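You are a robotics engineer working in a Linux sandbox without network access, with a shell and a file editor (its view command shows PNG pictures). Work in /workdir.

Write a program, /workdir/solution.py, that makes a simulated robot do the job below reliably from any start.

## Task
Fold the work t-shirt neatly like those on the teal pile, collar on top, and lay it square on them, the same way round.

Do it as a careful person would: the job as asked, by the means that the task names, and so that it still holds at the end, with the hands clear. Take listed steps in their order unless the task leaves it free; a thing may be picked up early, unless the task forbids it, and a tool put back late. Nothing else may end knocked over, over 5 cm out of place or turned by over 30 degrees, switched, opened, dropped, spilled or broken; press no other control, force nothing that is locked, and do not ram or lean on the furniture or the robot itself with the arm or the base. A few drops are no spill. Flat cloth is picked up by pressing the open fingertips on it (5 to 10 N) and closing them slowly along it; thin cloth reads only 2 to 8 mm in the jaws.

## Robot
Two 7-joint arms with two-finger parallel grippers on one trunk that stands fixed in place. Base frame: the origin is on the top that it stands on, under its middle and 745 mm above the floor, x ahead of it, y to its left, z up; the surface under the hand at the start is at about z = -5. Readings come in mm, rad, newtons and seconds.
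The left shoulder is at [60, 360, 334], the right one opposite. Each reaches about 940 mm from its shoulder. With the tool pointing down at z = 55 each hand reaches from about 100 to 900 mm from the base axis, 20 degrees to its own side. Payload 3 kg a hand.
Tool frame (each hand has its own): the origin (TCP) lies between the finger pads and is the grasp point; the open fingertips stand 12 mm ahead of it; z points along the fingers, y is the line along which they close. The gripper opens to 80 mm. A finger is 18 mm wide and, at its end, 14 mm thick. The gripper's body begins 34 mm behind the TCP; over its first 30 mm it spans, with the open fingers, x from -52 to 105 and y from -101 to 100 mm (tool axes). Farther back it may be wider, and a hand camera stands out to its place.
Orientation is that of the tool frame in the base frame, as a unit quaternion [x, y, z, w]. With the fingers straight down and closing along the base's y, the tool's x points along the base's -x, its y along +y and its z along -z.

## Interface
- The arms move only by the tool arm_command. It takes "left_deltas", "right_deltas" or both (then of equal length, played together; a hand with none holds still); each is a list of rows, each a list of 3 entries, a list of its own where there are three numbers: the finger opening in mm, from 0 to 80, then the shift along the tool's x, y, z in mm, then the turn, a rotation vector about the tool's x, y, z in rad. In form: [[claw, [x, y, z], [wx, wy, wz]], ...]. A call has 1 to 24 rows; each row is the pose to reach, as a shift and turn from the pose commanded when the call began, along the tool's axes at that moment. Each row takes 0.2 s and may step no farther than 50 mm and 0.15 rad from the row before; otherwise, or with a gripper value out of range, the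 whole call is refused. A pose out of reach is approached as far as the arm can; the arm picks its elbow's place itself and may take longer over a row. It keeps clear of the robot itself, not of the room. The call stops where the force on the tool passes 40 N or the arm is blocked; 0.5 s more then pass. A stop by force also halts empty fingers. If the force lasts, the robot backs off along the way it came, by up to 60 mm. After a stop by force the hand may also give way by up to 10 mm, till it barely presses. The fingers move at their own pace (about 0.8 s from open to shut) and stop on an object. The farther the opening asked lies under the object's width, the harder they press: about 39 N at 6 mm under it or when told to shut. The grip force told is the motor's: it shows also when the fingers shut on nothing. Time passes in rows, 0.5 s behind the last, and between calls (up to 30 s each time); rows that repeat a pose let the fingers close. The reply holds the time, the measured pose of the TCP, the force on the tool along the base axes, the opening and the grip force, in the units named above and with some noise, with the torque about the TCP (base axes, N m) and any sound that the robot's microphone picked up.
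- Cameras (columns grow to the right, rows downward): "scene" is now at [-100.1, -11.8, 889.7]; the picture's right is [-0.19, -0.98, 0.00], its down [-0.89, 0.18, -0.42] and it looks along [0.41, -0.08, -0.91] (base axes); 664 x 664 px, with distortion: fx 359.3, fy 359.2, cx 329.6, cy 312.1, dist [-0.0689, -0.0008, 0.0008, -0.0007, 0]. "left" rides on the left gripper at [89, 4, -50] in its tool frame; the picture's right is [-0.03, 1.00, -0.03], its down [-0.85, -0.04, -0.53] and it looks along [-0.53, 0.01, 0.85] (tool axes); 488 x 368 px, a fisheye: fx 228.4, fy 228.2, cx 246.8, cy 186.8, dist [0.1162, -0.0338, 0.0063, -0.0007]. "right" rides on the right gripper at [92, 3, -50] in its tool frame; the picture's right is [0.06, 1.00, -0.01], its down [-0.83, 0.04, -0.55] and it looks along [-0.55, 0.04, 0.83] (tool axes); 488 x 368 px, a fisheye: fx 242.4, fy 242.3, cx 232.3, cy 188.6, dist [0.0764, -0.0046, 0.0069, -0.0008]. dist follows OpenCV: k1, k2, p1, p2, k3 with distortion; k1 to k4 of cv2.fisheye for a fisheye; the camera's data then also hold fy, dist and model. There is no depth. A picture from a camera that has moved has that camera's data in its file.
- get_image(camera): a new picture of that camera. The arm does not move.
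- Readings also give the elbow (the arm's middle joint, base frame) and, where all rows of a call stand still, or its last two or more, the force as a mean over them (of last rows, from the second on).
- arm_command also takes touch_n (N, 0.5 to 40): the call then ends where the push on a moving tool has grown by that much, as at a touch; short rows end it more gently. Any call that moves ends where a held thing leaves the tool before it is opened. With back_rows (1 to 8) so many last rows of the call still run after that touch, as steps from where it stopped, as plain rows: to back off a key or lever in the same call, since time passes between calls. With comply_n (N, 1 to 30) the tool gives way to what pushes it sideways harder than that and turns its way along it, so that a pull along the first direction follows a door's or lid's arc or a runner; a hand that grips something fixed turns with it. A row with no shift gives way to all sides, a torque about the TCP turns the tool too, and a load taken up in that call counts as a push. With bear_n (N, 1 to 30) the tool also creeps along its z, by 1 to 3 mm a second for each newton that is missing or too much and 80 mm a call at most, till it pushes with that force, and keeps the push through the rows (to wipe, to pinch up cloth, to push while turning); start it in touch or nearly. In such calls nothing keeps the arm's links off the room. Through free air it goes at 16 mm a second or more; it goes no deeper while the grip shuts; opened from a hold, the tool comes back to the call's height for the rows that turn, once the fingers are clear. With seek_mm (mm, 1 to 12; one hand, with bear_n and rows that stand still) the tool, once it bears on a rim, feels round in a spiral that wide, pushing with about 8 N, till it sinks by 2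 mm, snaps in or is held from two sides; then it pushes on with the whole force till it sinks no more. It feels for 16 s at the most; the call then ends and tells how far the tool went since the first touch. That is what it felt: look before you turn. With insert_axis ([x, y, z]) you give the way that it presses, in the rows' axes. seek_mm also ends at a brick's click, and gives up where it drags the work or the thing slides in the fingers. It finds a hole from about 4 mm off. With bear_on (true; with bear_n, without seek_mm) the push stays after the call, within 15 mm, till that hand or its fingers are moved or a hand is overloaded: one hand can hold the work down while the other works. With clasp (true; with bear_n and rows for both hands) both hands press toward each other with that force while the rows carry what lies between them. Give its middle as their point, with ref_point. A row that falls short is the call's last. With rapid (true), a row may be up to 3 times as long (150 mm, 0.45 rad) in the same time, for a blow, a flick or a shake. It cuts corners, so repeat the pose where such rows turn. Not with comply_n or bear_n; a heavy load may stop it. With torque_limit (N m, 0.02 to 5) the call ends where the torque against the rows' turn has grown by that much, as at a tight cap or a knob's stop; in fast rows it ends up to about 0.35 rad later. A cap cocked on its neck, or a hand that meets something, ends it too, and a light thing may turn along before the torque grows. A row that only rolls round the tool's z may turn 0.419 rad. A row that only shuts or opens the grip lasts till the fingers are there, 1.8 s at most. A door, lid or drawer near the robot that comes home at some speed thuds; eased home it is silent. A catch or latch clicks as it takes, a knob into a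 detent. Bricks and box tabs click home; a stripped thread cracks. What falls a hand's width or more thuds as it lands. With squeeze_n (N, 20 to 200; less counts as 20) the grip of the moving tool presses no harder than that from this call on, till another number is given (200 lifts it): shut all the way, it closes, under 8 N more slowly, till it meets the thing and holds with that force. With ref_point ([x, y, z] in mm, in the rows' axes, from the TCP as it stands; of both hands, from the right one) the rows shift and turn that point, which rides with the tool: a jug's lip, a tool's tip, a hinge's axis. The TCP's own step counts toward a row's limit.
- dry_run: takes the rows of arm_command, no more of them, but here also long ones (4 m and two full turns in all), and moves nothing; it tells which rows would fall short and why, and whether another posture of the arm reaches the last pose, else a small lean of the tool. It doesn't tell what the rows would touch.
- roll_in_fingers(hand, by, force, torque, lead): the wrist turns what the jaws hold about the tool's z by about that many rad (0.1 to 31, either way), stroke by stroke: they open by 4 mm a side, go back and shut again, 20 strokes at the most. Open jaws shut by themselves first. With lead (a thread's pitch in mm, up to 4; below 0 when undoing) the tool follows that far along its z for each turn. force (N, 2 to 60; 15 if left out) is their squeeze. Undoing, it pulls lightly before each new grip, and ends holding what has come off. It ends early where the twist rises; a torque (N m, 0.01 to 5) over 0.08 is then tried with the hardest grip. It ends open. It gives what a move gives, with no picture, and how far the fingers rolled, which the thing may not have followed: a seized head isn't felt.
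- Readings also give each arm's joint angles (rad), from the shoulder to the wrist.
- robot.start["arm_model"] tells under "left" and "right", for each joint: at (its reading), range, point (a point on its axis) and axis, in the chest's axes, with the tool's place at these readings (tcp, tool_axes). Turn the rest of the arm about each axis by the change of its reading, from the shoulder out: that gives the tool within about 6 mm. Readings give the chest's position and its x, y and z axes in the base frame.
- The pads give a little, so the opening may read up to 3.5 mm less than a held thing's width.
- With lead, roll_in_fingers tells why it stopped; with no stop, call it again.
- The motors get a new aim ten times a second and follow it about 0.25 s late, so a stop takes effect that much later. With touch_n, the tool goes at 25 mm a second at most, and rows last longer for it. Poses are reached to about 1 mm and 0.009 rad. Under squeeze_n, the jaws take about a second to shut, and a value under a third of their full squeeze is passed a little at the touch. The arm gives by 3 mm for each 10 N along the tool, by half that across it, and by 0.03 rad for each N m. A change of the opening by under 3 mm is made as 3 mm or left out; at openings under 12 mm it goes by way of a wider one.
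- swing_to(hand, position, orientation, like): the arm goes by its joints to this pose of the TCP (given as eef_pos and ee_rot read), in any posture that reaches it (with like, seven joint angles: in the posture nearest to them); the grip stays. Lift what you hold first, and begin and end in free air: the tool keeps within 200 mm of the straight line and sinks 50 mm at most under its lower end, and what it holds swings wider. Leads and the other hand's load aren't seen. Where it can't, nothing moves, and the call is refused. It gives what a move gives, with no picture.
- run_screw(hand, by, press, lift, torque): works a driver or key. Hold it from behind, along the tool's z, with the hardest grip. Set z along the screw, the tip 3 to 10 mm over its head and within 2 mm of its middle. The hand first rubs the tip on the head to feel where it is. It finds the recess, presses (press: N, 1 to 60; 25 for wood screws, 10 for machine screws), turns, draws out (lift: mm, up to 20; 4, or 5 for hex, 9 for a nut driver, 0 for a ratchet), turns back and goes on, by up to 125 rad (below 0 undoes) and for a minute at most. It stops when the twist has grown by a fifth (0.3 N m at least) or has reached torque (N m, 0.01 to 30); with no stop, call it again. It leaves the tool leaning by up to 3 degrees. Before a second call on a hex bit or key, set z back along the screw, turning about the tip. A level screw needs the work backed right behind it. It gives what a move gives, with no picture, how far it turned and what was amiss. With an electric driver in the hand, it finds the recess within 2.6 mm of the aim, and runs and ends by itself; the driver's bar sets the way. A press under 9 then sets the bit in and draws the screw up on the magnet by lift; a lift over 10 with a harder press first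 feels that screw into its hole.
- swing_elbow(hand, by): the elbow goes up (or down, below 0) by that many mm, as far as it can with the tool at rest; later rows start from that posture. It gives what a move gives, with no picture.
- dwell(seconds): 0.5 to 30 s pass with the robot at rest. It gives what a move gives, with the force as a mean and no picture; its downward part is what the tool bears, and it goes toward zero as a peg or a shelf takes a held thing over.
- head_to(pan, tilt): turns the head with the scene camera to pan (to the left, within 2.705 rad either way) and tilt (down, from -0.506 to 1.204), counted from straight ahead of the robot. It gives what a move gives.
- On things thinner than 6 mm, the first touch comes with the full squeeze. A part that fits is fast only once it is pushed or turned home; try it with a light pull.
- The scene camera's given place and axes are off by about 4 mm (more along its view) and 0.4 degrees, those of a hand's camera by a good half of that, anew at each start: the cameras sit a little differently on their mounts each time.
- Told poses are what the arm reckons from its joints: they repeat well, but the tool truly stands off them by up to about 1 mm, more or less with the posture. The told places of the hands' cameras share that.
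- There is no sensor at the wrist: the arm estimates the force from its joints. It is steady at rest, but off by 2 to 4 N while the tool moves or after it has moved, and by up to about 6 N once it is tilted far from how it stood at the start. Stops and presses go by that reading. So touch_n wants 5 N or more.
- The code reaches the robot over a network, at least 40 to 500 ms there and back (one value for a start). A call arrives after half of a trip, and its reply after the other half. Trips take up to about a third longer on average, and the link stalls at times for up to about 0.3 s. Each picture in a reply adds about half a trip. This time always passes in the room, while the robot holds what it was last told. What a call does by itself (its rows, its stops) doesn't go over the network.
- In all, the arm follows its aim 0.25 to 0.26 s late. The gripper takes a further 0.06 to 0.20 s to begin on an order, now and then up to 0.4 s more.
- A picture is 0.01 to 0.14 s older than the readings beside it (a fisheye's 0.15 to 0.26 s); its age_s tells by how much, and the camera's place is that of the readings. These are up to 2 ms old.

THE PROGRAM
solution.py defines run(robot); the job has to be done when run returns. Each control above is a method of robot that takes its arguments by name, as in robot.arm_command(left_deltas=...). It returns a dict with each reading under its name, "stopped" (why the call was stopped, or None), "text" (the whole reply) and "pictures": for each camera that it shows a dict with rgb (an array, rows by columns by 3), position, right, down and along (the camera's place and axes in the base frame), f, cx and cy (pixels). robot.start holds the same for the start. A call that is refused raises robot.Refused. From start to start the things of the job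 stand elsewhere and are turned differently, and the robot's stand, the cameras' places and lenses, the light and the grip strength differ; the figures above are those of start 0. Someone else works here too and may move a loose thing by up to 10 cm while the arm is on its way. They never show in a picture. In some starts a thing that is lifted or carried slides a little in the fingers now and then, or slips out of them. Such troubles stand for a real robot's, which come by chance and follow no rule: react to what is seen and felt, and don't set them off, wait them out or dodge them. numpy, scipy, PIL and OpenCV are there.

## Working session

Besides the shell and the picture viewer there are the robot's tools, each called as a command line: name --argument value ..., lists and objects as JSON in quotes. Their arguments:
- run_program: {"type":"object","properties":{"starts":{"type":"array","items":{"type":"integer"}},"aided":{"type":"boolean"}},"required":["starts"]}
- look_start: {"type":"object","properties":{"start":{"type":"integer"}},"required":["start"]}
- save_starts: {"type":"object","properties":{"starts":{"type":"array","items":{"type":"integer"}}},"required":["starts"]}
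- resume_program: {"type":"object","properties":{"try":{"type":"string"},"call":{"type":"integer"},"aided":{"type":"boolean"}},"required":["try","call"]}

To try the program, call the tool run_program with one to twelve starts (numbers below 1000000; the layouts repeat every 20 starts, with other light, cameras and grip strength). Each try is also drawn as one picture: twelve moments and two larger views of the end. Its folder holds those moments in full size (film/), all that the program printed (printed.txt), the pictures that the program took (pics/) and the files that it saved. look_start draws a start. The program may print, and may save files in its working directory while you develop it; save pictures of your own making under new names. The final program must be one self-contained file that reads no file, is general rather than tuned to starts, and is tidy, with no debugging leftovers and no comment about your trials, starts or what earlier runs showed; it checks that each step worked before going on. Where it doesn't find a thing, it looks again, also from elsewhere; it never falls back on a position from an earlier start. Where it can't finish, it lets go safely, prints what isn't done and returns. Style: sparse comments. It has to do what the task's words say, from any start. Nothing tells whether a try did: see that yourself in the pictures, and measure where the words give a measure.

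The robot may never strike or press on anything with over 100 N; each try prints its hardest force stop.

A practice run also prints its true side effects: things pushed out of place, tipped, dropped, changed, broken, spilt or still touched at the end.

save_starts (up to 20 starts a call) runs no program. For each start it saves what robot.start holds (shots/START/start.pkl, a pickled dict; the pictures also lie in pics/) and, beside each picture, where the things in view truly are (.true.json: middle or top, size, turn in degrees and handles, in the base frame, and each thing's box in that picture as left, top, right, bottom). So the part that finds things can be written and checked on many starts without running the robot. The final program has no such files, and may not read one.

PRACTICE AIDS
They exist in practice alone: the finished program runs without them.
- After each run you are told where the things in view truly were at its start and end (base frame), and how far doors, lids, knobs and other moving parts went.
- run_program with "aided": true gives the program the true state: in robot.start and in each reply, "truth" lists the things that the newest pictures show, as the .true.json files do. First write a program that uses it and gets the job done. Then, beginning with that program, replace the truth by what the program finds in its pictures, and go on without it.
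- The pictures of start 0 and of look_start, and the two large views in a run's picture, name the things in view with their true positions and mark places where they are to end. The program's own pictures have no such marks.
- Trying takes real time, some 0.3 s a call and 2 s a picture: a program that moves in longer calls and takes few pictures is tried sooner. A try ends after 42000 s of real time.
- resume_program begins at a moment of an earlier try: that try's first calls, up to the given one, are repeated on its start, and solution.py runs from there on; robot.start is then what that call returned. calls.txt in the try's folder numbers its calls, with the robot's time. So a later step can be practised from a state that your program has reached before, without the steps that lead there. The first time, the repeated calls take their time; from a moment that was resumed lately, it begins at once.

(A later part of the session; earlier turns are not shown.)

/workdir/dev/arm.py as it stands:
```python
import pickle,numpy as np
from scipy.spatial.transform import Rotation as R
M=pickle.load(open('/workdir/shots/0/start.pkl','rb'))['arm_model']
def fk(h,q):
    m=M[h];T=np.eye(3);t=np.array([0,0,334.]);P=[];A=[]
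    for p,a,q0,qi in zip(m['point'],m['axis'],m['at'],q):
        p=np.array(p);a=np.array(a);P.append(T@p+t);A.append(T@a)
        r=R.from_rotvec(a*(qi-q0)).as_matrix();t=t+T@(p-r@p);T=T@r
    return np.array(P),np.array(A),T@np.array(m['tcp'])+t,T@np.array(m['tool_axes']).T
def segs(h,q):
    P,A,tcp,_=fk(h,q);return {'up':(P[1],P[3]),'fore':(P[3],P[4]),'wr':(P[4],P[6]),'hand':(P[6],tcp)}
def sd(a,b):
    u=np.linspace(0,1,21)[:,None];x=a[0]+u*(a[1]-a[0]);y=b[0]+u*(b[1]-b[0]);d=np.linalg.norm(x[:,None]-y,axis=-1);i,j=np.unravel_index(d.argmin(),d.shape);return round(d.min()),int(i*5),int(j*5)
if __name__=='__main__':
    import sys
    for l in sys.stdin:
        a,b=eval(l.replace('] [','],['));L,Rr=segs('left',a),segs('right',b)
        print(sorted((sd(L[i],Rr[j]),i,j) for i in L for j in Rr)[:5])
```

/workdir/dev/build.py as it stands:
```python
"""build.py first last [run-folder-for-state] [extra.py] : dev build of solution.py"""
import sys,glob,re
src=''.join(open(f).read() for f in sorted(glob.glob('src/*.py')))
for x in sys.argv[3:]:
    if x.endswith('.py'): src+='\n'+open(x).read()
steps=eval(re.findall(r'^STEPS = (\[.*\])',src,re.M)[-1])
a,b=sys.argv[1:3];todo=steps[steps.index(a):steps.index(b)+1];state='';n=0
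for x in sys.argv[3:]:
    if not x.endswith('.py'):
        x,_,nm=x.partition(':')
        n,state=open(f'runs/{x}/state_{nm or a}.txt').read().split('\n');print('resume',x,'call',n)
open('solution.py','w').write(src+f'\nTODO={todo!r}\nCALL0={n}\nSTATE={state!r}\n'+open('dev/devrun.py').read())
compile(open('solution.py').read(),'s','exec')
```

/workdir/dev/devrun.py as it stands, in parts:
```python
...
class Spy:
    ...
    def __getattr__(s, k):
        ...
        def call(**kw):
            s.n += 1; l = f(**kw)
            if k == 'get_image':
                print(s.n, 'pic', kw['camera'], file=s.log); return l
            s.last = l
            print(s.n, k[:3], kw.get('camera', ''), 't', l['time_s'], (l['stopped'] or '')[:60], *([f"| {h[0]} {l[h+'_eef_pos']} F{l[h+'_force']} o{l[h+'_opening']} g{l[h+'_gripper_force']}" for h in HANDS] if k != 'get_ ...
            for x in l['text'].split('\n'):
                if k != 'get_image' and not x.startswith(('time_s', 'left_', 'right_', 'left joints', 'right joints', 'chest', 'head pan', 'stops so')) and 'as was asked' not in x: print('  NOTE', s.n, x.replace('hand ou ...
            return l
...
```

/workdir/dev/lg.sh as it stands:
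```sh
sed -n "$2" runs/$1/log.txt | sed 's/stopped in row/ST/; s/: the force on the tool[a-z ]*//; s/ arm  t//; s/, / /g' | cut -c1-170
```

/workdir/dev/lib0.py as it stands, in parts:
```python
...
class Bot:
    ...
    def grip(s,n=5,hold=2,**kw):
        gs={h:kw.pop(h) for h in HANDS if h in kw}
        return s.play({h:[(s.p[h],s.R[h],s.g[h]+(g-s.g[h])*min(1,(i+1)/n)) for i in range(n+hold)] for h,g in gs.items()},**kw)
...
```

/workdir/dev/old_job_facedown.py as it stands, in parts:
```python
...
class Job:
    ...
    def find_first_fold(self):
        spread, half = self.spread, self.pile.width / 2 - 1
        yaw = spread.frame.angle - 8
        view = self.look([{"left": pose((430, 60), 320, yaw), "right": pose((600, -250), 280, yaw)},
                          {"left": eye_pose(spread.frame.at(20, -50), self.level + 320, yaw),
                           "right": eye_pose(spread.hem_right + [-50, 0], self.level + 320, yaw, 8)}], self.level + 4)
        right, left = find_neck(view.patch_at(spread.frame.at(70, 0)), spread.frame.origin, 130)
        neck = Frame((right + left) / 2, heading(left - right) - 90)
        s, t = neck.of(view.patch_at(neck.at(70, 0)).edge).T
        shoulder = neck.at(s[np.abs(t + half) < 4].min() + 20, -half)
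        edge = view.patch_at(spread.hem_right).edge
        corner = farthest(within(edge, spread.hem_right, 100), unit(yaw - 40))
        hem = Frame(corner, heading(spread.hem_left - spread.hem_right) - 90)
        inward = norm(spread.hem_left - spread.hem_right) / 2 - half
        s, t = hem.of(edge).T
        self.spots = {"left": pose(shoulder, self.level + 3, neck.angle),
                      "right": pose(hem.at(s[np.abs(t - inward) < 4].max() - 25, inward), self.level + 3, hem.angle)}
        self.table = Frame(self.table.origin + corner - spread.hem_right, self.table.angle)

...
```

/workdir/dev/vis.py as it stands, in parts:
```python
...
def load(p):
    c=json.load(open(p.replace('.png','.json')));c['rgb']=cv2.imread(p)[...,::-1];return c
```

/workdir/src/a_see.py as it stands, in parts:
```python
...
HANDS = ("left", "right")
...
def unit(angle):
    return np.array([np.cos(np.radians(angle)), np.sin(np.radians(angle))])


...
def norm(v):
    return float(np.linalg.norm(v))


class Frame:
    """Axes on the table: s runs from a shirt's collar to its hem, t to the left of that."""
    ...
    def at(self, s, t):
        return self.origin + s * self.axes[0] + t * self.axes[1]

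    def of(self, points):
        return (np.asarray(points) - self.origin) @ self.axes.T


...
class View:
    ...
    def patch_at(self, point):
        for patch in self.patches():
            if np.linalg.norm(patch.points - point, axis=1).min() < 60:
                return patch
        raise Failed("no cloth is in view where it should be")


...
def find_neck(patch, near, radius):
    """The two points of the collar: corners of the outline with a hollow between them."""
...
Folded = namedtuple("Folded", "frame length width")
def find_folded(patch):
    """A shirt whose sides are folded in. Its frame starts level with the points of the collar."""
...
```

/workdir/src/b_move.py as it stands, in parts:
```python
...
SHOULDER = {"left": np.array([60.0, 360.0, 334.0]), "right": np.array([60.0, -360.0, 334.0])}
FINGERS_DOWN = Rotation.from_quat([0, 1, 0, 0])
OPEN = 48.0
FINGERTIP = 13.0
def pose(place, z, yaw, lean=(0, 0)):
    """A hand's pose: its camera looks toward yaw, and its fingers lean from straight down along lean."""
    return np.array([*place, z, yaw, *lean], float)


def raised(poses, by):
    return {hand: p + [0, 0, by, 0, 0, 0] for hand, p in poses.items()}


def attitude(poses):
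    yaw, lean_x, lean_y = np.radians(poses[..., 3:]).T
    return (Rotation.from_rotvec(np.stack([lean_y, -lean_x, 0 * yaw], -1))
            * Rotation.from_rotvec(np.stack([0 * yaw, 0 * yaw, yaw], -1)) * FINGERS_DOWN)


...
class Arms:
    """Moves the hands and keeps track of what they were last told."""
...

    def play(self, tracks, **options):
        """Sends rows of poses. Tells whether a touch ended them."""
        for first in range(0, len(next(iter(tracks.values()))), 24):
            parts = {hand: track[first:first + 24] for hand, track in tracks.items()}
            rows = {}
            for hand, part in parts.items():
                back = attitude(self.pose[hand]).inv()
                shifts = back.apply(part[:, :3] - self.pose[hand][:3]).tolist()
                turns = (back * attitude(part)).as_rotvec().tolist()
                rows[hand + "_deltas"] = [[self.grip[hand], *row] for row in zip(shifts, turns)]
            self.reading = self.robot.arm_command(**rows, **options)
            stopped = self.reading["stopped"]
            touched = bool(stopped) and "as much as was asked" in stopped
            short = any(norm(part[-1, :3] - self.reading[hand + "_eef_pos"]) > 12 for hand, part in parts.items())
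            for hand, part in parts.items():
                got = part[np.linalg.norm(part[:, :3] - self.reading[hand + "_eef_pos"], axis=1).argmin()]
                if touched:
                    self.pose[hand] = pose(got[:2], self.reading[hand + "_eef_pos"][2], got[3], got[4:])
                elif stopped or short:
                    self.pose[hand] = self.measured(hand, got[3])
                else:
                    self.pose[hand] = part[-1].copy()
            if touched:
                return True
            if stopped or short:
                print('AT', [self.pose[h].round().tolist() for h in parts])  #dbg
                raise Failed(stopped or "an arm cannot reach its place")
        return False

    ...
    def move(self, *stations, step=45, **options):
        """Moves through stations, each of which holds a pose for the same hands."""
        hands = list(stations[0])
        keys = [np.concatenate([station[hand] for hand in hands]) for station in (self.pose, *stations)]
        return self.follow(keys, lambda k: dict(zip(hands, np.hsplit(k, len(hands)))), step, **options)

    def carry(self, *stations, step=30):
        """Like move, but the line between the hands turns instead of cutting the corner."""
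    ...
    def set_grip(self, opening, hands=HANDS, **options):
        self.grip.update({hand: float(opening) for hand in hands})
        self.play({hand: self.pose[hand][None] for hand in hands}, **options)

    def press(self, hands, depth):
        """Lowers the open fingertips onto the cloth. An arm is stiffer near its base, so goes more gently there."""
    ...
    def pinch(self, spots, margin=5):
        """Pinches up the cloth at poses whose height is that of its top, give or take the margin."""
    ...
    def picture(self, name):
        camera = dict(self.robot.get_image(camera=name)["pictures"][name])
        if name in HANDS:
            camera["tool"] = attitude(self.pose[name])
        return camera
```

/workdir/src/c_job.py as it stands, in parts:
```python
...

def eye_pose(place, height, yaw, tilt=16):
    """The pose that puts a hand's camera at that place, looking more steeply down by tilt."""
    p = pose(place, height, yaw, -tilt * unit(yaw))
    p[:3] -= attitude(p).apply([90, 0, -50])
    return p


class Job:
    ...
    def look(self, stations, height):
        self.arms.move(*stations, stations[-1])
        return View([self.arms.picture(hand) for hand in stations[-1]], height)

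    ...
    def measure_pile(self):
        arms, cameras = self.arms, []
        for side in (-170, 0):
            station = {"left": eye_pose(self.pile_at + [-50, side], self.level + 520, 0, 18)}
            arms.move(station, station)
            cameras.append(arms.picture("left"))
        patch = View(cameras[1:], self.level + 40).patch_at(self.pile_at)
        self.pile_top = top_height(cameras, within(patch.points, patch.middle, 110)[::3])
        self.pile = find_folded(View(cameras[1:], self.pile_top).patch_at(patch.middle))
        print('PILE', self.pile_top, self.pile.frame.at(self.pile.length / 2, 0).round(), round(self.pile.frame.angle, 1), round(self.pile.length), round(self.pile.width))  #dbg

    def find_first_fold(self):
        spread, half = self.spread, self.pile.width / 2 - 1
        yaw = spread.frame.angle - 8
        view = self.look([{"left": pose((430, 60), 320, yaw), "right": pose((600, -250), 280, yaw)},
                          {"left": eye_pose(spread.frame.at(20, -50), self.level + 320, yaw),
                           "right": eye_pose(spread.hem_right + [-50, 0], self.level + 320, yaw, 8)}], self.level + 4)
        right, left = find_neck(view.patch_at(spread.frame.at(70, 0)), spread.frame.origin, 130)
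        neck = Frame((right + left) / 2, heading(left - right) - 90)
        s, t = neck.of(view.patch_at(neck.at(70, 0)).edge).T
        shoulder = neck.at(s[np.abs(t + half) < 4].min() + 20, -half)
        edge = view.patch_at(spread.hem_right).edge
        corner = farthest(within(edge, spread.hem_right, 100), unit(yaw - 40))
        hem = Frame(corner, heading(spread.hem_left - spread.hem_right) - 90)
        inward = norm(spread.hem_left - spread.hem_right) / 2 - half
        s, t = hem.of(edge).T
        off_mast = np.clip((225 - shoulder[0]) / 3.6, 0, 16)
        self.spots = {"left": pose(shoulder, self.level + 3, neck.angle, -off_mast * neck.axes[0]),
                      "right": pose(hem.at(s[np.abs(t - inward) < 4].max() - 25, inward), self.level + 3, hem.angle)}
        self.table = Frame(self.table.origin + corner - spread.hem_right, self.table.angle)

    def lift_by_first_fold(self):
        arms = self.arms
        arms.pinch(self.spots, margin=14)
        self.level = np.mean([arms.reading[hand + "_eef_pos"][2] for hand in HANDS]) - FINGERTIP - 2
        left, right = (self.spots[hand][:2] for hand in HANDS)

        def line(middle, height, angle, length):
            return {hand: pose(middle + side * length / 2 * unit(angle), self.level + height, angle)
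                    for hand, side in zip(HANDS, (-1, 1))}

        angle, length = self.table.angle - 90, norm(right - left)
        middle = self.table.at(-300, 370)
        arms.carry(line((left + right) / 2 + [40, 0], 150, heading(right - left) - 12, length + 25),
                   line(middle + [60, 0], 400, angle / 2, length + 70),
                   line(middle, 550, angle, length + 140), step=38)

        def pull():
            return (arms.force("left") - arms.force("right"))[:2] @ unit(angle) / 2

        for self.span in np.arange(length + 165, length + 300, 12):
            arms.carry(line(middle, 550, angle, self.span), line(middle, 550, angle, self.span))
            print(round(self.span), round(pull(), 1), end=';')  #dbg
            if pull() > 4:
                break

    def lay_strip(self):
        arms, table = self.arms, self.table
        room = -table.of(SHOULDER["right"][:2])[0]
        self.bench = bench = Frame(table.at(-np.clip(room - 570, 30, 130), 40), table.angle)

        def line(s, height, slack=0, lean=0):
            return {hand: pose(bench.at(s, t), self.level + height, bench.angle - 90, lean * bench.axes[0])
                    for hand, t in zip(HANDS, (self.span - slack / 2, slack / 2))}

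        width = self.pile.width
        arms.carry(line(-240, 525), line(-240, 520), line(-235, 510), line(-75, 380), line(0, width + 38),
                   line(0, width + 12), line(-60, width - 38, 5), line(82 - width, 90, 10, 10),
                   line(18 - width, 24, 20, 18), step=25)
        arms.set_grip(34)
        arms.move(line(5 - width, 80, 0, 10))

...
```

run_program --starts '[0,1,2,4,6,7,9,10,13,14,15,19]' --aided true

```text
start 0: the program ran to its end; ended at 147 s after 74 calls; force stops 0; side effects: none; picture: runs/023_start0/film.png
truly, at the start (base frame, mm): work t-shirt middle [350.0, -5.0, 6.0], its own corners (two of the hem, then the upper outer ends) [[630.0, -169.0, -3.0], [593.0, 292.0, 9.0], [189.0, 290.0, 9.0], [269.0, -375.0, 2.0]], the middle of its top edge [124.0, -59.0, -3.0], 72% lying open
truly, at the end (base frame, mm): work t-shirt middle [503.0, -146.0, 3.0], its own corners (two of the hem, then the upper outer ends) [[393.0, -460.0, -3.0], [556.0, -479.0, -3.0], [463.0, -36.0, -4.0], [531.0, 15.0, 1.0]], the middle of its top edge [514.0, 138.0, -3.0], 51% lying open; folded work t-shirt middle [416.0, 540.0, 25.0], turned 96.0 degrees; folded work t-shirt middle [411.0, 540.0, 4.0], turned 93.0 degrees
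PILE 27.0 [415. 540.] 5.4 348 271
PINCH [(3.8, 27, 5), (3.5, 39, 7)] 604 1.8;616 1.2;628 3.1;640 4.5;STRIP [-136.  669.] -89.4 681 [(-138, 133), (-137, 139), (-142, 146), (-143, 147)] neck [[-1.0, -66.0], [2.0, 89.0]]

GROUP deep 0 slow 0: 48/0 F8 =7.0@28; 64/15 F6 =5.9@36; 80/0 F6 =7.0@32; 48/15 F6 =5.9@32; 64/0 F9 =5.6@28; 80/15 F7 =6.3@33; END 74 146.9 wall 1975

start 1: the program ran to its end; ended at 145 s after 80 calls; force stops 0; side effects: none; picture: runs/023_start1/film.png
truly, at the start (base frame, mm): work t-shirt middle [378.0, -31.0, 5.0], its own corners (two of the hem, then the upper outer ends) [[668.0, -174.0, -3.0], [599.0, 284.0, 8.0], [196.0, 253.0, 9.0], [323.0, -405.0, 2.0]], the middle of its top edge [155.0, -100.0, -3.0], 72% lying open; folded work t-shirt middle [403.0, 516.0, 25.0], turned 96.0 degrees; folded work t-shirt middle [398.0, 516.0, 4.0], turned 93.0 degrees
truly, at the end (base frame, mm): work t-shirt middle [509.0, -143.0, 3.0], its own corners (two of the hem, then the upper outer ends) [[418.0, -455.0, -3.0], [571.0, -486.0, -3.0], [458.0, -22.0, -4.0], [548.0, 26.0, 1.0]], the middle of its top edge [515.0, 142.0, -3.0], 52% lying open; folded work t-shirt middle [403.0, 516.0, 25.0], turned 96.0 degrees; folded work t-shirt middle [398.0, 516.0, 4.0], turned 93.0 degrees
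PILE 29.0 [403. 515.] 5.3 348 272
PINCH [(3.8, 39, 4), (3.5, 39, 9)] 609 0.8;621 1.7;633 2.7;645 4.6;STRIP [-140.  674.] -88.7 674 [(-140, 134), (-139, 141), (-139, 145), (-146, 140)] neck [[-2.0, -68.0], [2.0, 86.0]]

GROUP deep 1 slow 0: 64/15 F10 =6.4@34; 80/0 F11 =6.1@34; 48/15 F11 =6.1@35; 64/0 F10 =5.8@34; 80/15 F9 =7.0@30; 48/0 F12 =6.1@30; END 80 145.1 wall 1916

start 2: the program ran to its end; ended at 148 s after 81 calls; force stops 0; side effects: none; picture: runs/023_start2/film.png
truly, at the start (base frame, mm): work t-shirt middle [386.0, -30.0, 4.0], its own corners (two of the hem, then the upper outer ends) [[627.0, -246.0, -4.0], [683.0, 213.0, 7.0], [287.0, 292.0, 8.0], [232.0, -376.0, 1.0]], the middle of its top edge [153.0, -37.0, -4.0], 72% lying open; folded work t-shirt middle [478.0, 484.0, 23.0], turned 72.0 degrees; folded work t-shirt middle [477.0, 496.0, 3.0], turned 69.0 degrees
truly, at the end (base frame, mm): work t-shirt middle [476.0, -195.0, 2.0], its own corners (two of the hem, then the upper outer ends) [[329.0, -488.0, -4.0], [481.0, -532.0, -4.0], [451.0, -87.0, -5.0], [536.0, -48.0, -1.0]], the middle of its top edge [529.0, 81.0, -4.0], 50% lying open; folded work t-shirt middle [478.0, 484.0, 23.0], turned 72.0 degrees; folded work t-shirt middle [477.0, 496.0, 3.0], turned 69.0 degrees
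PILE 27.0 [481. 485.] -18.4 347 269
PINCH [(3.5, 31, 7), (3.5, 31, 8)] 600 0.8;612 1.4;624 2.4;636 4.0;648 6.5;STRIP [-128.  673.] -91.0 675 [(-137, 127), (-137, 136), (-141, 142), (-136, 142)] neck [[-3.0, -71.0], [3.0, 82.0]]

GROUP deep 0 slow 1: 80/0 F8 =7.5@25; 48/15 F5 =6.6@26; 64/0 F6 =6.9@24; 80/15 F4 =7.7@15; 48/0 F5 =6.7@24; 64/15 F7 =6.9@25; END 81 147.9 wall 2090

start 4: the program ran to its end; ended at 155 s after 87 calls; force stops 0; side effects: none; picture: runs/023_start4/film.png
truly, at the start (base frame, mm): work t-shirt middle [389.0, -60.0, 1.0], its own corners (two of the hem, then the upper outer ends) [[634.0, -272.0, -8.0], [683.0, 188.0, 4.0], [286.0, 260.0, 4.0], [241.0, -408.0, -2.0]], the middle of its top edge [156.0, -71.0, -8.0], 72% lying open
truly, at the end (base frame, mm): work t-shirt middle [510.0, -171.0, -1.0], its own corners (two of the hem, then the upper outer ends) [[365.0, -478.0, -8.0], [528.0, -516.0, -8.0], [487.0, -54.0, -8.0], [550.0, -13.0, -4.0]], the middle of its top edge [557.0, 115.0, -8.0], 52% lying open; folded work t-shirt middle [458.0, 510.0, 20.0], turned 86.0 degrees; folded work t-shirt middle [454.0, 513.0, 0.0], turned 84.0 degrees
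PILE 29.0 [458. 512.] -4.3 348 270
PINCH [(3.5, 26, 4), (5.9, 4, 4)] 604 1.1;616 0.8;628 1.5;640 3.2;652 5.3;STRIP [-125.  681.] -91.0 673 [(-142, 127), (-140, 140), (-144, 144), (-128, 144)] neck [[-3.0, -73.0], [3.0, 77.0]]

GROUP deep 1 slow 1: 48/15 F7 =6.2@17; 64/0 F8 =6.2@20; 80/15 F9 =7.0@22; 48/0 F8 =3.9@26; 64/15 F5 =7.0@8; 80/0 F8 =8.6@5; END 87 154.9 wall 2162

start 6: the program ran to its end; ended at 134 s after 74 calls; force stops 0; side effects: none; picture: runs/023_start6/film.png
truly, at the start (base frame, mm): work t-shirt middle [380.0, -57.0, 8.0], its own corners (two of the hem, then the upper outer ends) [[639.0, -251.0, -1.0], [656.0, 211.0, 11.0], [254.0, 256.0, 11.0], [256.0, -414.0, 4.0]], the middle of its top edge [149.0, -84.0, -1.0], 72% lying open; folded work t-shirt middle [545.0, 485.0, 27.0], turned 73.0 degrees; folded work t-shirt middle [544.0, 499.0, 6.0], turned 70.0 degrees
truly, at the end (base frame, mm): work t-shirt middle [533.0, -171.0, 6.0], its own corners (two of the hem, then the upper outer ends) [[365.0, -461.0, -1.0], [554.0, -485.0, -1.0], [508.0, -51.0, -2.0], [578.0, -16.0, 2.0]], the middle of its top edge [585.0, 107.0, -1.0], 50% lying open; folded work t-shirt middle [545.0, 485.0, 27.0], turned 73.0 degrees; folded work t-shirt middle [544.0, 499.0, 6.0], turned 70.0 degrees
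PILE 27.0 [545. 485.] -17.0 350 272
PINCH [(4.0, 24, 6), (4.0, 24, 7)] 606 1.9;618 2.7;630 2.8;642 4.5;STRIP [-137.  673.] -89.6 674 [(-139, 129), (-138, 138), (-137, 141), (-144, 145)] neck [[-1.0, -66.0], [1.0, 87.0]]

GROUP deep 0 slow 0: 48/0 F10 =7.6@18; 64/15 F9 =6.8@20; 80/0 F7 =9.0@22; 48/15 F5 =5.4@24; 64/0 F7 =6.8@17; 80/15 F8 =7.2@22; END 74 133.8 wall 1837

start 7: the program ran to its end; ended at 15 s after 9 calls; force stops 0; side effects: none; picture: runs/023_start7/film.png
truly, at the start (base frame, mm): work t-shirt middle [378.0, -64.0, 6.0], its own corners (two of the hem, then the upper outer ends) [[650.0, -241.0, -3.0], [635.0, 221.0, 9.0], [232.0, 238.0, 10.0], [279.0, -430.0, 2.0]], the middle of its top edge [149.0, -107.0, -3.0], 72% lying open
truly, at the end (base frame, mm): work t-shirt middle [378.0, -64.0, 6.0], its own corners (two of the hem, then the upper outer ends) [[650.0, -241.0, -3.0], [635.0, 221.0, 9.0], [232.0, 238.0, 10.0], [279.0, -430.0, 2.0]], the middle of its top edge [149.0, -107.0, -3.0], 72% lying open
PILE 26.0 [418. 503.] 7.6 350 273
  NOTE 9 left : row 6 (row 6: the arm would meet the robot's body; short by 25.0 mm and 0.0 rad)
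AT [[184.0, -248.0, 62.0, 1.0, -11.0, -0.0], [611.0, -152.0, 37.0, 2.0, -0.0, 0.0]]
EXC lift_by_first_fold an arm cannot reach its place
END 9 14.8 wall 14

start 9: the program ran to its end; ended at 166 s after 81 calls; force stops 0; side effects: none; picture: runs/023_start9/film.png
truly, at the start (base frame, mm): work t-shirt middle [368.0, 1.0, 7.0], its own corners (two of the hem, then the upper outer ends) [[651.0, -155.0, -2.0], [603.0, 305.0, 10.0], [199.0, 292.0, 10.0], [295.0, -370.0, 3.0]], the middle of its top edge [143.0, -58.0, -2.0], 72% lying open; folded work t-shirt middle [385.0, 535.0, 26.0], turned 88.0 degrees; folded work t-shirt middle [380.0, 549.0, 6.0], turned 86.0 degrees
truly, at the end (base frame, mm): work t-shirt middle [480.0, -110.0, 5.0], its own corners (two of the hem, then the upper outer ends) [[413.0, -432.0, -2.0], [596.0, -430.0, -2.0], [413.0, -2.0, -2.0], [498.0, 44.0, 2.0]], the middle of its top edge [453.0, 170.0, -2.0], 50% lying open; folded work t-shirt middle [385.0, 535.0, 26.0], turned 88.0 degrees; folded work t-shirt middle [380.0, 549.0, 6.0], turned 86.0 degrees
PILE 39.0 [385. 538.] -2.2 348 272
PINCH [(3.9, 26, 5), (3.6, 26, 7)] 604 0.2;616 0.2;628 1.5;640 3.3;652 4.7;STRIP [-132.  672.] -89.8 674 [(-144, 131), (-142, 141), (-142, 139), (-141, 153)] neck [[0.0, -77.0], [-0.0, 77.0]]

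GROUP deep 0 slow 1: 80/0 F6 =7.3@30; 48/15 F7 =8.1@12; 64/0 F8 =6.7@22; 80/15 F5 =6.7@28; 48/0 F6 =8.1@7; 64/15 F7 =7.6@10; END 81 165.4 wall 2202

start 10: the program ran to its end; ended at 12 s after 9 calls; force stops 0; side effects: none; picture: runs/023_start10/film.png
truly, at the start (base frame, mm): work t-shirt middle [402.0, -90.0, 4.0], its own corners (two of the hem, then the upper outer ends) [[706.0, -203.0, -5.0], [591.0, 245.0, 7.0], [194.0, 175.0, 7.0], [384.0, -468.0, 0.0]], the middle of its top edge [188.0, -181.0, -5.0], 72% lying open; folded work t-shirt middle [399.0, 467.0, 23.0], turned 104.0 degrees
truly, at the end (base frame, mm): work t-shirt middle [402.0, -90.0, 4.0], its own corners (two of the hem, then the upper outer ends) [[706.0, -203.0, -5.0], [591.0, 245.0, 7.0], [194.0, 175.0, 7.0], [384.0, -468.0, 0.0]], the middle of its top edge [188.0, -181.0, -5.0], 72% lying open
PILE 26.0 [398. 470.] 13.6 349 272
  NOTE 9 left : row 5 (row 5: the arm would meet the robot's body; short by 20.0 mm and 0.035 rad)
AT [[252.0, -294.0, 90.0, 13.0, -2.0, -0.0], [651.0, -123.0, 74.0, 14.0, -0.0, -0.0]]
EXC lift_by_first_fold an arm cannot reach its place
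END 9 11.4 wall 11

start 13: the program ran to its end; ended at 160 s after 74 calls; force stops 0; side effects: none; picture: runs/023_start13/film.png
truly, at the start (base frame, mm): work t-shirt middle [354.0, -3.0, 3.0], its own corners (two of the hem, then the upper outer ends) [[642.0, -150.0, -5.0], [580.0, 308.0, 6.0], [176.0, 283.0, 6.0], [293.0, -376.0, 0.0]], the middle of its top edge [130.0, -69.0, -5.0], 72% lying open; folded work t-shirt middle [371.0, 537.0, 22.0], turned 92.0 degrees; folded work t-shirt middle [365.0, 547.0, 2.0], turned 89.0 degrees
truly, at the end (base frame, mm): work t-shirt middle [484.0, -134.0, 1.0], its own corners (two of the hem, then the upper outer ends) [[397.0, -458.0, -6.0], [559.0, -463.0, -6.0], [420.0, -16.0, -6.0], [505.0, 27.0, -2.0]], the middle of its top edge [467.0, 151.0, -5.0], 50% lying open; folded work t-shirt middle [371.0, 537.0, 22.0], turned 92.0 degrees; folded work t-shirt middle [365.0, 547.0, 2.0], turned 89.0 degrees
PILE 29.0 [372. 537.] 1.1 347 271
PINCH [(3.5, 33, 4), (3.5, 33, 6)] 602 1.5;614 2.1;626 2.8;638 4.1;STRIP [-136.  669.] -89.7 679 [(-137, 128), (-134, 133), (-133, 135), (-139, 137)] neck [[-1.0, -67.0], [1.0, 87.0]]

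GROUP deep 0 slow 0: 48/0 F6 =7.8@21; 64/15 F7 =6.6@26; 80/0 F7 =7.8@16; 48/15 F8 =3.9@33; 64/0 F6 =7.4@8; 80/15 F5 =7.0@23; END 74 159.3 wall 2109

start 14: the program ran to its end; ended at 138 s after 81 calls; force stops 0; side effects: none; picture: runs/023_start14/film.png
truly, at the start (base frame, mm): work t-shirt middle [399.0, 30.0, 10.0], its own corners (two of the hem, then the upper outer ends) [[683.0, -124.0, 2.0], [632.0, 335.0, 13.0], [229.0, 320.0, 14.0], [329.0, -342.0, 7.0]], the middle of its top edge [174.0, -31.0, 2.0], 72% lying open
truly, at the end (base frame, mm): work t-shirt middle [465.0, -79.0, 7.0], its own corners (two of the hem, then the upper outer ends) [[441.0, -411.0, 2.0], [596.0, -394.0, 2.0], [394.0, 33.0, 1.0], [471.0, 93.0, 5.0]], the middle of its top edge [431.0, 206.0, 2.0], 51% lying open; folded work t-shirt middle [354.0, 577.0, 29.0], turned 101.0 degrees; folded work t-shirt middle [348.0, 581.0, 9.0], turned 98.0 degrees
PILE 29.0 [360. 582.] 10.7 350 273
PINCH [(4.0, 18, 5), (3.6, 20, 6)] 601 0.6;613 1.2;625 2.7;637 3.0;649 4.3;STRIP [-135.  673.] -89.3 663 [(-136, 132), (-135, 138), (-143, 135), (-148, 152)] neck [[-2.0, -61.0], [2.0, 90.0]]

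GROUP deep 1 slow 0: 64/15 F10 =6.1@12; 80/0 F11 =7.2@10; 48/15 F14 =4.0@20; 64/0 F10 =7.9@17; 80/15 F11 =7.9@17; 48/0 F10 =7.6@16; END 81 137.5 wall 1842

start 15: the program ran to its end; ended at 164 s after 80 calls; force stops 0; side effects: none; picture: runs/023_start15/film.png
truly, at the start (base frame, mm): work t-shirt middle [426.0, 2.0, 4.0], its own corners (two of the hem, then the upper outer ends) [[728.0, -116.0, -4.0], [620.0, 334.0, 7.0], [222.0, 269.0, 8.0], [403.0, -376.0, 1.0]], the middle of its top edge [211.0, -86.0, -4.0], 72% lying open
truly, at the end (base frame, mm): work t-shirt middle [483.0, -107.0, 3.0], its own corners (two of the hem, then the upper outer ends) [[480.0, -447.0, -4.0], [662.0, -394.0, -4.0], [427.0, -16.0, -5.0], [455.0, 53.0, 0.0]], the middle of its top edge [420.0, 169.0, -4.0], 50% lying open; folded work t-shirt middle [319.0, 532.0, 24.0], turned 100.0 degrees; folded work t-shirt middle [311.0, 544.0, 3.0], turned 97.0 degrees
PILE 33.0 [319. 535.] 9.7 352 273
PINCH [(3.6, 25, 4), (4.2, 25, 7)] 608 1.7;620 2.9;632 3.5;644 4.6;STRIP [-136.  673.] -88.9 680 [(-138, 129), (-138, 138), (-137, 139), (-145, 151)] neck [[0.0, -64.0], [-0.0, 89.0]]

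GROUP deep 0 slow 1: 80/0 F8 =7.8@19; 48/15 F8 =3.6@14; 64/0 F5 =6.3@25; 80/15 F4 =7.8@38; 48/0 F4 =6.9@18; 64/15 F6 =7.5@25; END 80 163.6 wall 2144

start 19: the program ran to its end; ended at 149 s after 87 calls; force stops 0; side effects: none; picture: runs/023_start19/film.png
truly, at the start (base frame, mm): work t-shirt middle [419.0, 41.0, 3.0], its own corners (two of the hem, then the upper outer ends) [[712.0, -97.0, -5.0], [635.0, 359.0, 6.0], [233.0, 321.0, 7.0], [370.0, -334.0, 0.0]], the middle of its top edge [198.0, -33.0, -5.0], 72% lying open; folded work t-shirt middle [407.0, 602.0, 23.0], turned 103.0 degrees; folded work t-shirt middle [402.0, 602.0, 2.0], turned 101.0 degrees
truly, at the end (base frame, mm): work t-shirt middle [462.0, -49.0, 1.0], its own corners (two of the hem, then the upper outer ends) [[429.0, -380.0, -5.0], [592.0, -365.0, -5.0], [394.0, 64.0, -6.0], [452.0, 119.0, -2.0]], the middle of its top edge [422.0, 237.0, -5.0], 50% lying open; folded work t-shirt middle [407.0, 602.0, 23.0], turned 103.0 degrees; folded work t-shirt middle [402.0, 602.0, 2.0], turned 101.0 degrees
PILE 25.0 [411. 605.] 12.8 349 272
PINCH [(3.6, 31, 4), (3.6, 31, 6)] 602 0.8;614 0.6;626 2.2;638 3.4;650 4.2;STRIP [-138.  671.] -89.4 667 [(-140, 128), (-135, 135), (-136, 137), (-136, 156)] neck [[0.0, -77.0], [-0.0, 72.0]]

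GROUP deep 1 slow 1: 48/15 F8 =6.8@23;   NOTE 42 stopped in row 6 (right hand): the held thing left the tool; the commanded pose is now the measured one
64/0 F12 =7.2@7; 80/15 F13 =8.4@9;   NOTE 62 stopped in row 4 (right hand): the held thing left the tool; the commanded pose is now the measured one
48/0 F10 =8.4@9; 64/15 F10 =6.7@26; 80/0 F10 =7.4@28; END 87 148.6 wall 2094
```

```bash
cd /workdir && cat > /tmp/q.py <<'E'
import sys;sys.path.insert(0,'dev')
from arm import *
for r in ('022_start6','023_start7','023_start10'):
    l=[x for x in open(f'runs/{r}/log.txt') if x.startswith('[') and '] [' in x][-1]
    a,b=eval(l.replace('] [','],['));P,A,t,T=fk('left',a)
    print(a,'elbow',P[3].round(),'wrist',P[4].round(),P[6].round(),'cam',(t+T@[90,0,-50]).round())
E
python /tmp/q.py; grep -h "robot's body" runs/*/printed.txt | cut -c1-250 | head; sh dev/lg.sh 008_start10 '8,16p'; sh dev/lg.sh 012_start6 '10,14p'; python - <<'E'
import cv2,glob,numpy as np
cv2.imwrite('/workdir/pics/t.png',np.hstack([cv2.resize(cv2.imread(sorted(glob.glob(f'/workdir/runs/{r}/film/*.png'))[-1]),(560,560)) for r in ('022_start6','023_start10')]))
E
```

```text
[0.935, 0.569, 0.428, 2.04, -0.374, 0.613, 1.55] elbow [171. 152. 560.] wrist [ 185. -133.  289.] [ 180. -220.  182.] cam [  89. -215.  134.]
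[0.89, 0.705, 0.463, 1.892, -0.168, 0.665, 1.415] elbow [196. 134. 527.] wrist [ 210. -161.  268.] [ 204. -248.  160.] cam [ 106. -250.  129.]
[0.99, 0.752, 0.333, 1.656, -0.281, 0.787, 1.667] elbow [187. 117. 512.] wrist [ 247. -206.  296.] [ 255. -294.  189.] cam [ 166. -314.  142.]
  NOTE 9 left : row 5 (row 5: the arm would meet the robot's body; short by 11.0 mm and 0.017 rad)
  NOTE 9 left : row 5 (row 5: the arm would meet the robot's body; short by 20.0 mm and 0.035 rad)
  NOTE 9 left : row 6 (row 6: the arm would meet the robot's body; short by 25.0 mm and 0.0 rad)
10 19.7  | l [607.3 119.9 98.6] F[0.6 -1.6 0.7] o2.9 g23.7 | r [587.4 -148.6 99.3] F[0.6 0.3 0.6] o5.4 g3.2
11 pic left
12 pic right
13 21.8  | l [633.2 119.5 18.8] F[0.7 -1.3 1.0] o2.9 g24.4 | r [612.8 -149.7 19.4] F[0.0 2.0 0.2] o5.4 g2.8
14 23.1  | l [633.1 119.6 18.9] F[-0.4 0.1 0.4] o33.8 g0.1 | r [612.7 -149.7 19.3] F[0.2 0.8 -0.2] o34.2 g0.0
```

```bash
cd /workdir && cat dev/x_dry.py | head -20; cut -c1-260 runs/014_start11/printed.txt | head -8; python - <<'E'
import json,glob
for f in glob.glob('shots/3/pics/*.true.json'):
    for t in json.load(open(f))['things']:
        if 'folded' in t['name']: print(t)
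E
for s in 0 1 2 4 6 9 13 14 15 19; do tail -1 runs/023_start$s/state_tests.txt | grep -o "'level':[-0-9.]\{1,5\}" | tr '\n' ' '; done
```

```text
import re
def dry(self):
    arms=self.arms;R=arms.robot.r
    def test(tag,rp,ang,z,ly,ll,ry,rl):
        # right hand at rp, left comes in along ang
        ds=np.arange(330,130,-10)
        tr={'left':leaned_to_reach('left',np.array([pose(rp+d*unit(ang),z,ly,ll) for d in ds])),'right':leaned_to_reach('right',np.array([pose(rp,z,ry,rl) for d in ds]))}
        try: arms.move({'left':pose(rp+380*unit(ang),z,ly,ll),'right':tr['right'][0]})
        except Failed as e: print(tag,ly,ll,ry,rl,'FAIL');return
        rows={}
        for h,part in tr.items():
            back=attitude(arms.pose[h]).inv()
            rows[h+'_deltas']=[[48,*r] for r in zip(back.apply(part[:,:3]-arms.pose[h][:3]).tolist(),(back*attitude(part)).as_rotvec().tolist())]
        t=R.dry_run(**rows)['text'];m=re.search(r'rows? (\d+)',t)
        if not hasattr(self,'once'): self.once=1;print(t[:400])
        print(tag,ly,ll,ry,rl,'->',ds[int(m.group(1))-1] if m and 'meet' in t else t[:70],tr['right'][0,4:].round())
    A=np.array([614,176.]);B=np.array([585,-140.]);C=np.array([360,420.])
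    for a in [(0,(0,0),180,(0,0)),(0,(12,0),180,(0,0)),(0,(12,0),180,(10,0)),(-45,(0,0),45,(0,0)),(-45,(10,-10),45,(0,0)),(0,(12,0),0,(0,0))]: test('A',A,175,80,*a)
    for a in [(0,(0,0),0,(0,0)),(0,(12,0),0,(-12,0)),(0,(12,15),0,(-12,15)),(-60,(0,0),120,(0,0)),(-90,(0,0),90,(0,0)),(-90,(10,0),90,(-10,0)),(-90,(0,-15),90,(0,15)),(-45,(0,0),45,(0,0)),(-120,(0,0),60,(0,0))]: test('B',B,175,80,*a)
    arms.carry({'left':pose((400,200),300,-90),'right':pose((450,-180),300,60)},{'left':pose((400,700),300,-90),'right':pose((400,320),300,60)}) if 0 else arms.move({'left':pose((400,200),300,-90),'right':pose((450,-180),300,60)},{'left':pose((400,750),300,-90),'right':pose((400,370),300,60)})
[dry @0 t0] left hand would fall short: row 15, 16, 17, 18, 19, 20 (row 15: the arm would meet the other arm; short by 11.0 mm and 0.0 rad; no clear posture reaches the last pose from here; it does with the tool turned by [0.0, -0.524, 0.0] rad about the base 
A 0 (0, 0) 180 (0, 0) -> 190 [0. 0.]
A 0 (12, 0) 180 (0, 0) -> 150 [0. 0.]
A 0 (12, 0) 180 (10, 0) -> 180 [10.  0.]
A -45 (0, 0) 45 (0, 0) -> 200 [0. 0.]
A -45 (10, -10) 45 (0, 0) -> 150 [0. 0.]
A 0 (12, 0) 0 (0, 0) -> 170 [0. 0.]
B 0 (0, 0) 0 (0, 0) -> 220 [0. 0.]
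{'name': 'folded work t-shirt', 'centre': [537.0, 483.0, 24.0], 'size': [286.0, 372.0, 20.0], 'yaw': 85.0, 'tilt': 0, 'foot_top_z': [14.0, 33.0], 'box': [131, 242, 234, 333]}
{'name': 'folded work t-shirt', 'centre': [532.0, 491.0, 3.0], 'size': [286.0, 372.0, 20.0], 'yaw': 83.0, 'tilt': 0, 'foot_top_z': [-9.0, 16.0], 'box': [157, 250, 235, 335]}
{'name': 'folded work t-shirt', 'centre': [537.0, 483.0, 24.0], 'size': [286.0, 372.0, 20.0], 'yaw': 85.0, 'tilt': 0, 'foot_top_z': [14.0, 33.0], 'box': [531, 156, 569, 232]}
{'name': 'folded work t-shirt', 'centre': [532.0, 491.0, 3.0], 'size': [286.0, 372.0, 20.0], 'yaw': 83.0, 'tilt': 0, 'foot_top_z': [-9.0, 16.0], 'box': [526, 141, 569, 213]}
{'name': 'folded work t-shirt', 'centre': [537.0, 483.0, 24.0], 'size': [286.0, 372.0, 20.0], 'yaw': 85.0, 'tilt': 0, 'foot_top_z': [14.0, 33.0], 'box': [290, -44, 536, 248]}
{'name': 'folded work t-shirt', 'centre': [532.0, 491.0, 3.0], 'size': [286.0, 372.0, 20.0], 'yaw': 83.0, 'tilt': 0, 'foot_top_z': [-9.0, 16.0], 'box': [300, 87, 350, 212]}
'level':-3.80 'level':-4.55 'level':-5.0 'level':-8.65 'level':-2.0 'level':-3.05 'level':-6.5 'level':-0.19 'level':-5.75 'level':-6.39 
```

```bash
cd /workdir && cp src/c_job.py dev/old_job_drag.py && python - <<'E'
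s=open('src/b_move.py').read()
s=s.replace("OPEN = 48.0","OPEN = 60.0")
s=s.replace('''    def play(self, tracks, **options):''','''    def rows(self, tracks):
        rows = {}
        for hand, track in tracks.items():
            back = attitude(self.pose[hand]).inv()
            shifts = back.apply(track[:, :3] - self.pose[hand][:3]).tolist()
            turns = (back * attitude(track)).as_rotvec().tolist()
            rows[hand + "_deltas"] = [[self.grip[hand], *row] for row in zip(shifts, turns)]
        return rows

    def reaches(self, *stations):
        tracks = {hand: np.array([station[hand] for station in stations]) for hand in stations[0]}
        return "would fall short" not in self.robot.dry_run(**self.rows(tracks))["text"]

    def play(self, tracks, **options):''')
a=s.index("            rows = {}\n            for hand, part in parts");b=s.index("            stopped = self.reading")
s=s[:a]+"            self.reading = self.robot.arm_command(**self.rows(parts), **options)\n"+s[b:]
open('src/b_move.py','w').write(s)

s=open('dev/devrun.py').read()
s=s.replace("            if k == 'get_image':\n","            if k == 'dry_run':\n                print(s.n, 'dry', l['text'][:150], file=s.log); return l\n            if k == 'get_image':\n",1)
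open('dev/devrun.py','w').write(s)

s=open('src/c_job.py').read()
s=s.replace("self.pile.width / 2 - 1\n","self.pile.width / 2 - 11\n")
s=s.replace("""        off_mast = np.clip((225 - shoulder[0]) / 3.6, 0, 16)
        self.spots = {"left": pose(shoulder, self.level + 3, neck.angle, -off_mast * neck.axes[0]),
""","""        self.spots = {"left": pose(shoulder, self.level + 3, neck.angle),
""")
s=s.replace("""        arms.pinch(self.spots, margin=14)
""","""        for lean in range(0, 40, 6):  # away from the right arm's base
            self.spots["left"][4:] = -lean * unit(self.spots["left"][3])
            if arms.reaches(*({"left": raised(self.spots, height)["left"]} for height in (150, 75, 40, 5))):
                break
        print('LEAN', lean, end=' ')  #dbg
        arms.pinch(self.spots, margin=14)
""").replace("- FINGERTIP - 2\n","- FINGERTIP - 3.5\n")
a=s.index("    def lay_strip")
s=s[:a]+'''    def plan_draw(self):
        """How the pile has to shift for the right hand to reach over it, and that clear of the left base."""
        pile = self.pile
        room = max(-pile.frame.of(BASE_CORNERS)[:, 0].max() - 30, 0)
        for aside in range(0, 300, 5):
            self.draw = np.array([-min(0.36 * aside, room), -aside])
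            if norm(pile.frame.at(*self.draw + [pile.length - 35, -65]) - SHOULDER["right"][:2]) < 880:
                break
        print('DRAW', self.draw.round(), end=' ')  #dbg

    def lay_strip(self):
        arms, table, pile = self.arms, self.table, self.pile
        self.plan_draw()
        room = -table.of(SHOULDER["right"][:2])[0]
        free = table.of([pile.frame.at(*self.draw + [s, -pile.width / 2]) for s in (0, pile.length)])[:, 1].min()
        start = table.at(-np.clip(room - 570, 30, 130), np.clip(free - 710, -30, 80))
        self.bench = bench = Frame(start, table.angle)

        def line(s, height, slack=0, lean=0, droop=0):
            return {hand: pose(bench.at(s, t), self.level + height - lower, bench.angle - 90, lean * bench.axes[0])
                    for hand, t, lower in (("left", self.span - slack / 2, 0), ("right", slack / 2, droop))}

        width = pile.width - 6
        arms.carry(line(-240, 515), line(-240, 510), line(-235, 500), line(-75, 375), line(0, width + 38, droop=10),
                   line(0, width + 12, droop=10), line(-60, width - 38, 5, droop=10), line(82 - width, 90, 10, 10, 5),
                   line(18 - width, 26, 20, 18), step=25)
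        arms.set_grip(34)
        arms.move(line(5 - width, 80, 0, 10))

    def find_strip(self):
        arms, bench = self.arms, self.bench
        arms.grip = {hand: WIDE for hand in HANDS}
        view = self.look([{"left": eye_pose(bench.at(-137, 570), self.level + 420, bench.angle - 90),
                           "right": eye_pose(bench.at(-170, 110), self.level + 420, bench.angle)}], self.level + 8)
        patch = view.patch_at(bench.at(-137, 330))
        self.strip = strip = find_folded(patch)
        s, t = strip.frame.of(patch.edge).T
        fold = self.pile.length + 16
        self.spots = {hand: strip.frame.at(fold, np.median(t[(np.abs(s - fold) < 25) & (side * t > 0)]) - side * (55, 65, 75)[V % 3])
                      for hand, side in zip(HANDS, (1, -1))}
        print('STRIP', round(strip.length), [(round(t[abs(s - q) < 6].min()), round(t[abs(s - q) < 6].max())) for q in (70, 200, 360, 640)], 'neck', strip.frame.of(find_neck(patch, strip.frame.origin, 130)).mean(0)[1].round(), end=' ')  #dbg

    def slide_pile(self, frame, shift):
        """Pushes the lowest shirt by its side, so that the pile moves by shift along its own axes."""
        arms, pile = self.arms, self.pile
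        side = np.sign(shift[1])
        way = shift / abs(shift[1])
        contact = [pile.length / 2, 0] - (pile.width / 2 + 6) * way - [0, side * 15]

        def station(offset, height=0):
            return {"left": pose(frame.at(*contact + offset), self.level + 20 + height, frame.angle - side * 90,
                                 38 * side * frame.axes[1])}

        back = np.array([0, -side * 35])
        arms.grip["left"] = WIDE
        arms.move(station(back, 170), station(back, 50), station(back, 15), station(back))
        arms.move(station(-12 * way), station(shift), step=12)
        arms.move(station(shift + back, 10), station(shift + back, 170))

    def find_pile(self, near):
        view = self.look([{"left": eye_pose(near + [-50, 0], self.level + 520, 0, 18)}], self.pile_top)
        return find_folded(view.patch_at(near))

    def draw_pile(self):
        pile = self.pile
        if self.draw[1]:
            self.slide_pile(pile.frame, self.draw)
        self.drawn = self.find_pile(pile.frame.at(*self.draw + [pile.length / 2, 0])).frame
        print('DRAWN', pile.frame.of(self.drawn.origin).round(), round(self.drawn.angle - pile.frame.angle, 1))  #dbg

    def lift_by_middle(self):
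        arms, strip = self.arms, self.strip
        middle, self.span = np.mean(list(self.spots.values()), 0), norm(self.spots["left"] - self.spots["right"])
        arms.move(self.across(middle, 220, strip.frame.angle, 160))
        arms.pinch(self.across(middle, 8, strip.frame.angle))
        arms.carry(self.across(middle, 400, strip.frame.angle, splay=5), step=35)
        arms.picture("left"), arms.picture("right")  #dbg

    def across(self, middle, height, angle, wider=0, splay=0):
        frame = Frame(middle, angle)
        apart = np.degrees(max(238 - self.span, 0) / 207)
        return {hand: pose(frame.at(0, side * (self.span + wider) / 2), self.level + height, angle - side * 90,
                           side * (splay * frame.axes[0] - share * apart * frame.axes[1]))
                for hand, side, share in (("left", 1, 0.35), ("right", -1, 0.65))}

    def lay_on_pile(self):
        arms, frame = self.arms, self.drawn
        length, top, angle = self.pile.length + 2, self.felt_top - self.level, frame.angle

        def station(s, height):
            return self.across(frame.at(s, 0), top + height, angle)

        end = (55, 80)[V % 2]
        arms.carry(station(60, length + 70), station(0, length + 40), step=35)
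        arms.carry(station(-14, length + 30), station(12, length - 10), station(length - 130, 140),
                   station(length - 12 - 0.35 * end, end), step=25)
        arms.set_grip(40)
        arms.move({"left": raised(arms.pose, 80)["left"], "right": arms.pose["right"] + [-10, -30, 70, 0, 0, 0]})
        self.look_at_pile(frame, {"right": pose((450, -100), 250, 30)})

    def look_at_pile(self, frame, other={}):
        arms = self.arms
        station = {"left": eye_pose(frame.at(125, 0), self.level + 520, 0, 18), **other}
        arms.move(station, station)
        arms.picture("left")

    def return_pile(self):
        pile = self.pile
        if self.draw[1]:
            self.slide_pile(self.drawn, self.drawn.of(pile.frame.at(pile.length / 2, 0)) - [pile.length / 2, 0])
        self.look_at_pile(pile.frame, {"right": eye_pose(pile.frame.at(175, -380), self.level + 260, pile.frame.angle + 90, -5)})
        self.arms.picture("right")


STEPS = ["survey", "measure_pile", "find_first_fold", "lift_by_first_fold", "lay_strip", "find_strip", "draw_pile", "lift_by_middle", "lay_on_pile", "return_pile"]
'''
s=s.replace("def eye_pose","BASE_CORNERS = np.array([[160, 265], [160, 455]])\nWIDE = 76.0\n\n\ndef eye_pose")
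s=s.replace("""        print('PILE', self.pile_top, self.pile.frame.at(self.pile.length / 2, 0).round(), round(self.pile.frame.angle, 1), round(self.pile.length), round(self.pile.width))  #dbg
""","""        spot = {"left": pose(self.pile.frame.at(0.75 * self.pile.length, 0), self.pile_top + FINGERTIP, 0)}
        arms.move(raised(spot, 70), raised(spot, 35), raised(spot, 22))
        arms.press(["left"], 40)
        self.felt_top = arms.reading["left_eef_pos"][2] - FINGERTIP + 1
        arms.move(raised(spot, 200))
        print('PILE', self.pile_top, round(self.felt_top, 1), round(self.pile.length), round(self.pile.width), end=' ')  #dbg
""")
s=s.replace("            print(round(self.span), round(pull(), 1), end=';')  #dbg\n","")
open('src/c_job.py','w').write(s)
E
cat > dev/x_air4.py <<'E'
def air(self):
    U=48;self.level+=U;self.felt_top+=10;Arms.holds=lambda s,h:True
    Arms.press=lambda s,h,d:None
    for lean in range(0, 40, 6):
        self.spots["left"][4:] = -lean * unit(self.spots["left"][3])
        if self.arms.reaches(*({"left": raised(self.spots, height)["left"]} for height in (150, 75, 40, 5))): break
    print('LEAN',lean)
    self.span=640
    self.arms.move({"left":pose(self.table.at(-300,690),550,self.table.angle-90),"right":pose(self.table.at(-300,50),550,self.table.angle-90)})
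    self.lay_strip();b=self.bench
    self.arms.move({"left": eye_pose(b.at(-137, 570), 420, b.angle - 90),"right": eye_pose(b.at(-170, 110), 420, b.angle)})
    self.strip=Folded(Frame(b.at(-137,670),b.angle-90),668,275);self.spots={'left':self.strip.frame.at(364,60),'right':self.strip.frame.at(364,-60)}
    globals().update(find_folded=lambda p:Folded(Frame(self.pile.frame.at(*self.draw),self.pile.frame.angle),0,0))
    self.draw_pile();self.lift_by_middle();self.lay_on_pile();self.return_pile()
Job.air=air
STEPS = ["survey", "measure_pile", "find_first_fold", "air"]
E
python dev/build.py survey air dev/x_air4.py
```

```text
(no output)
```

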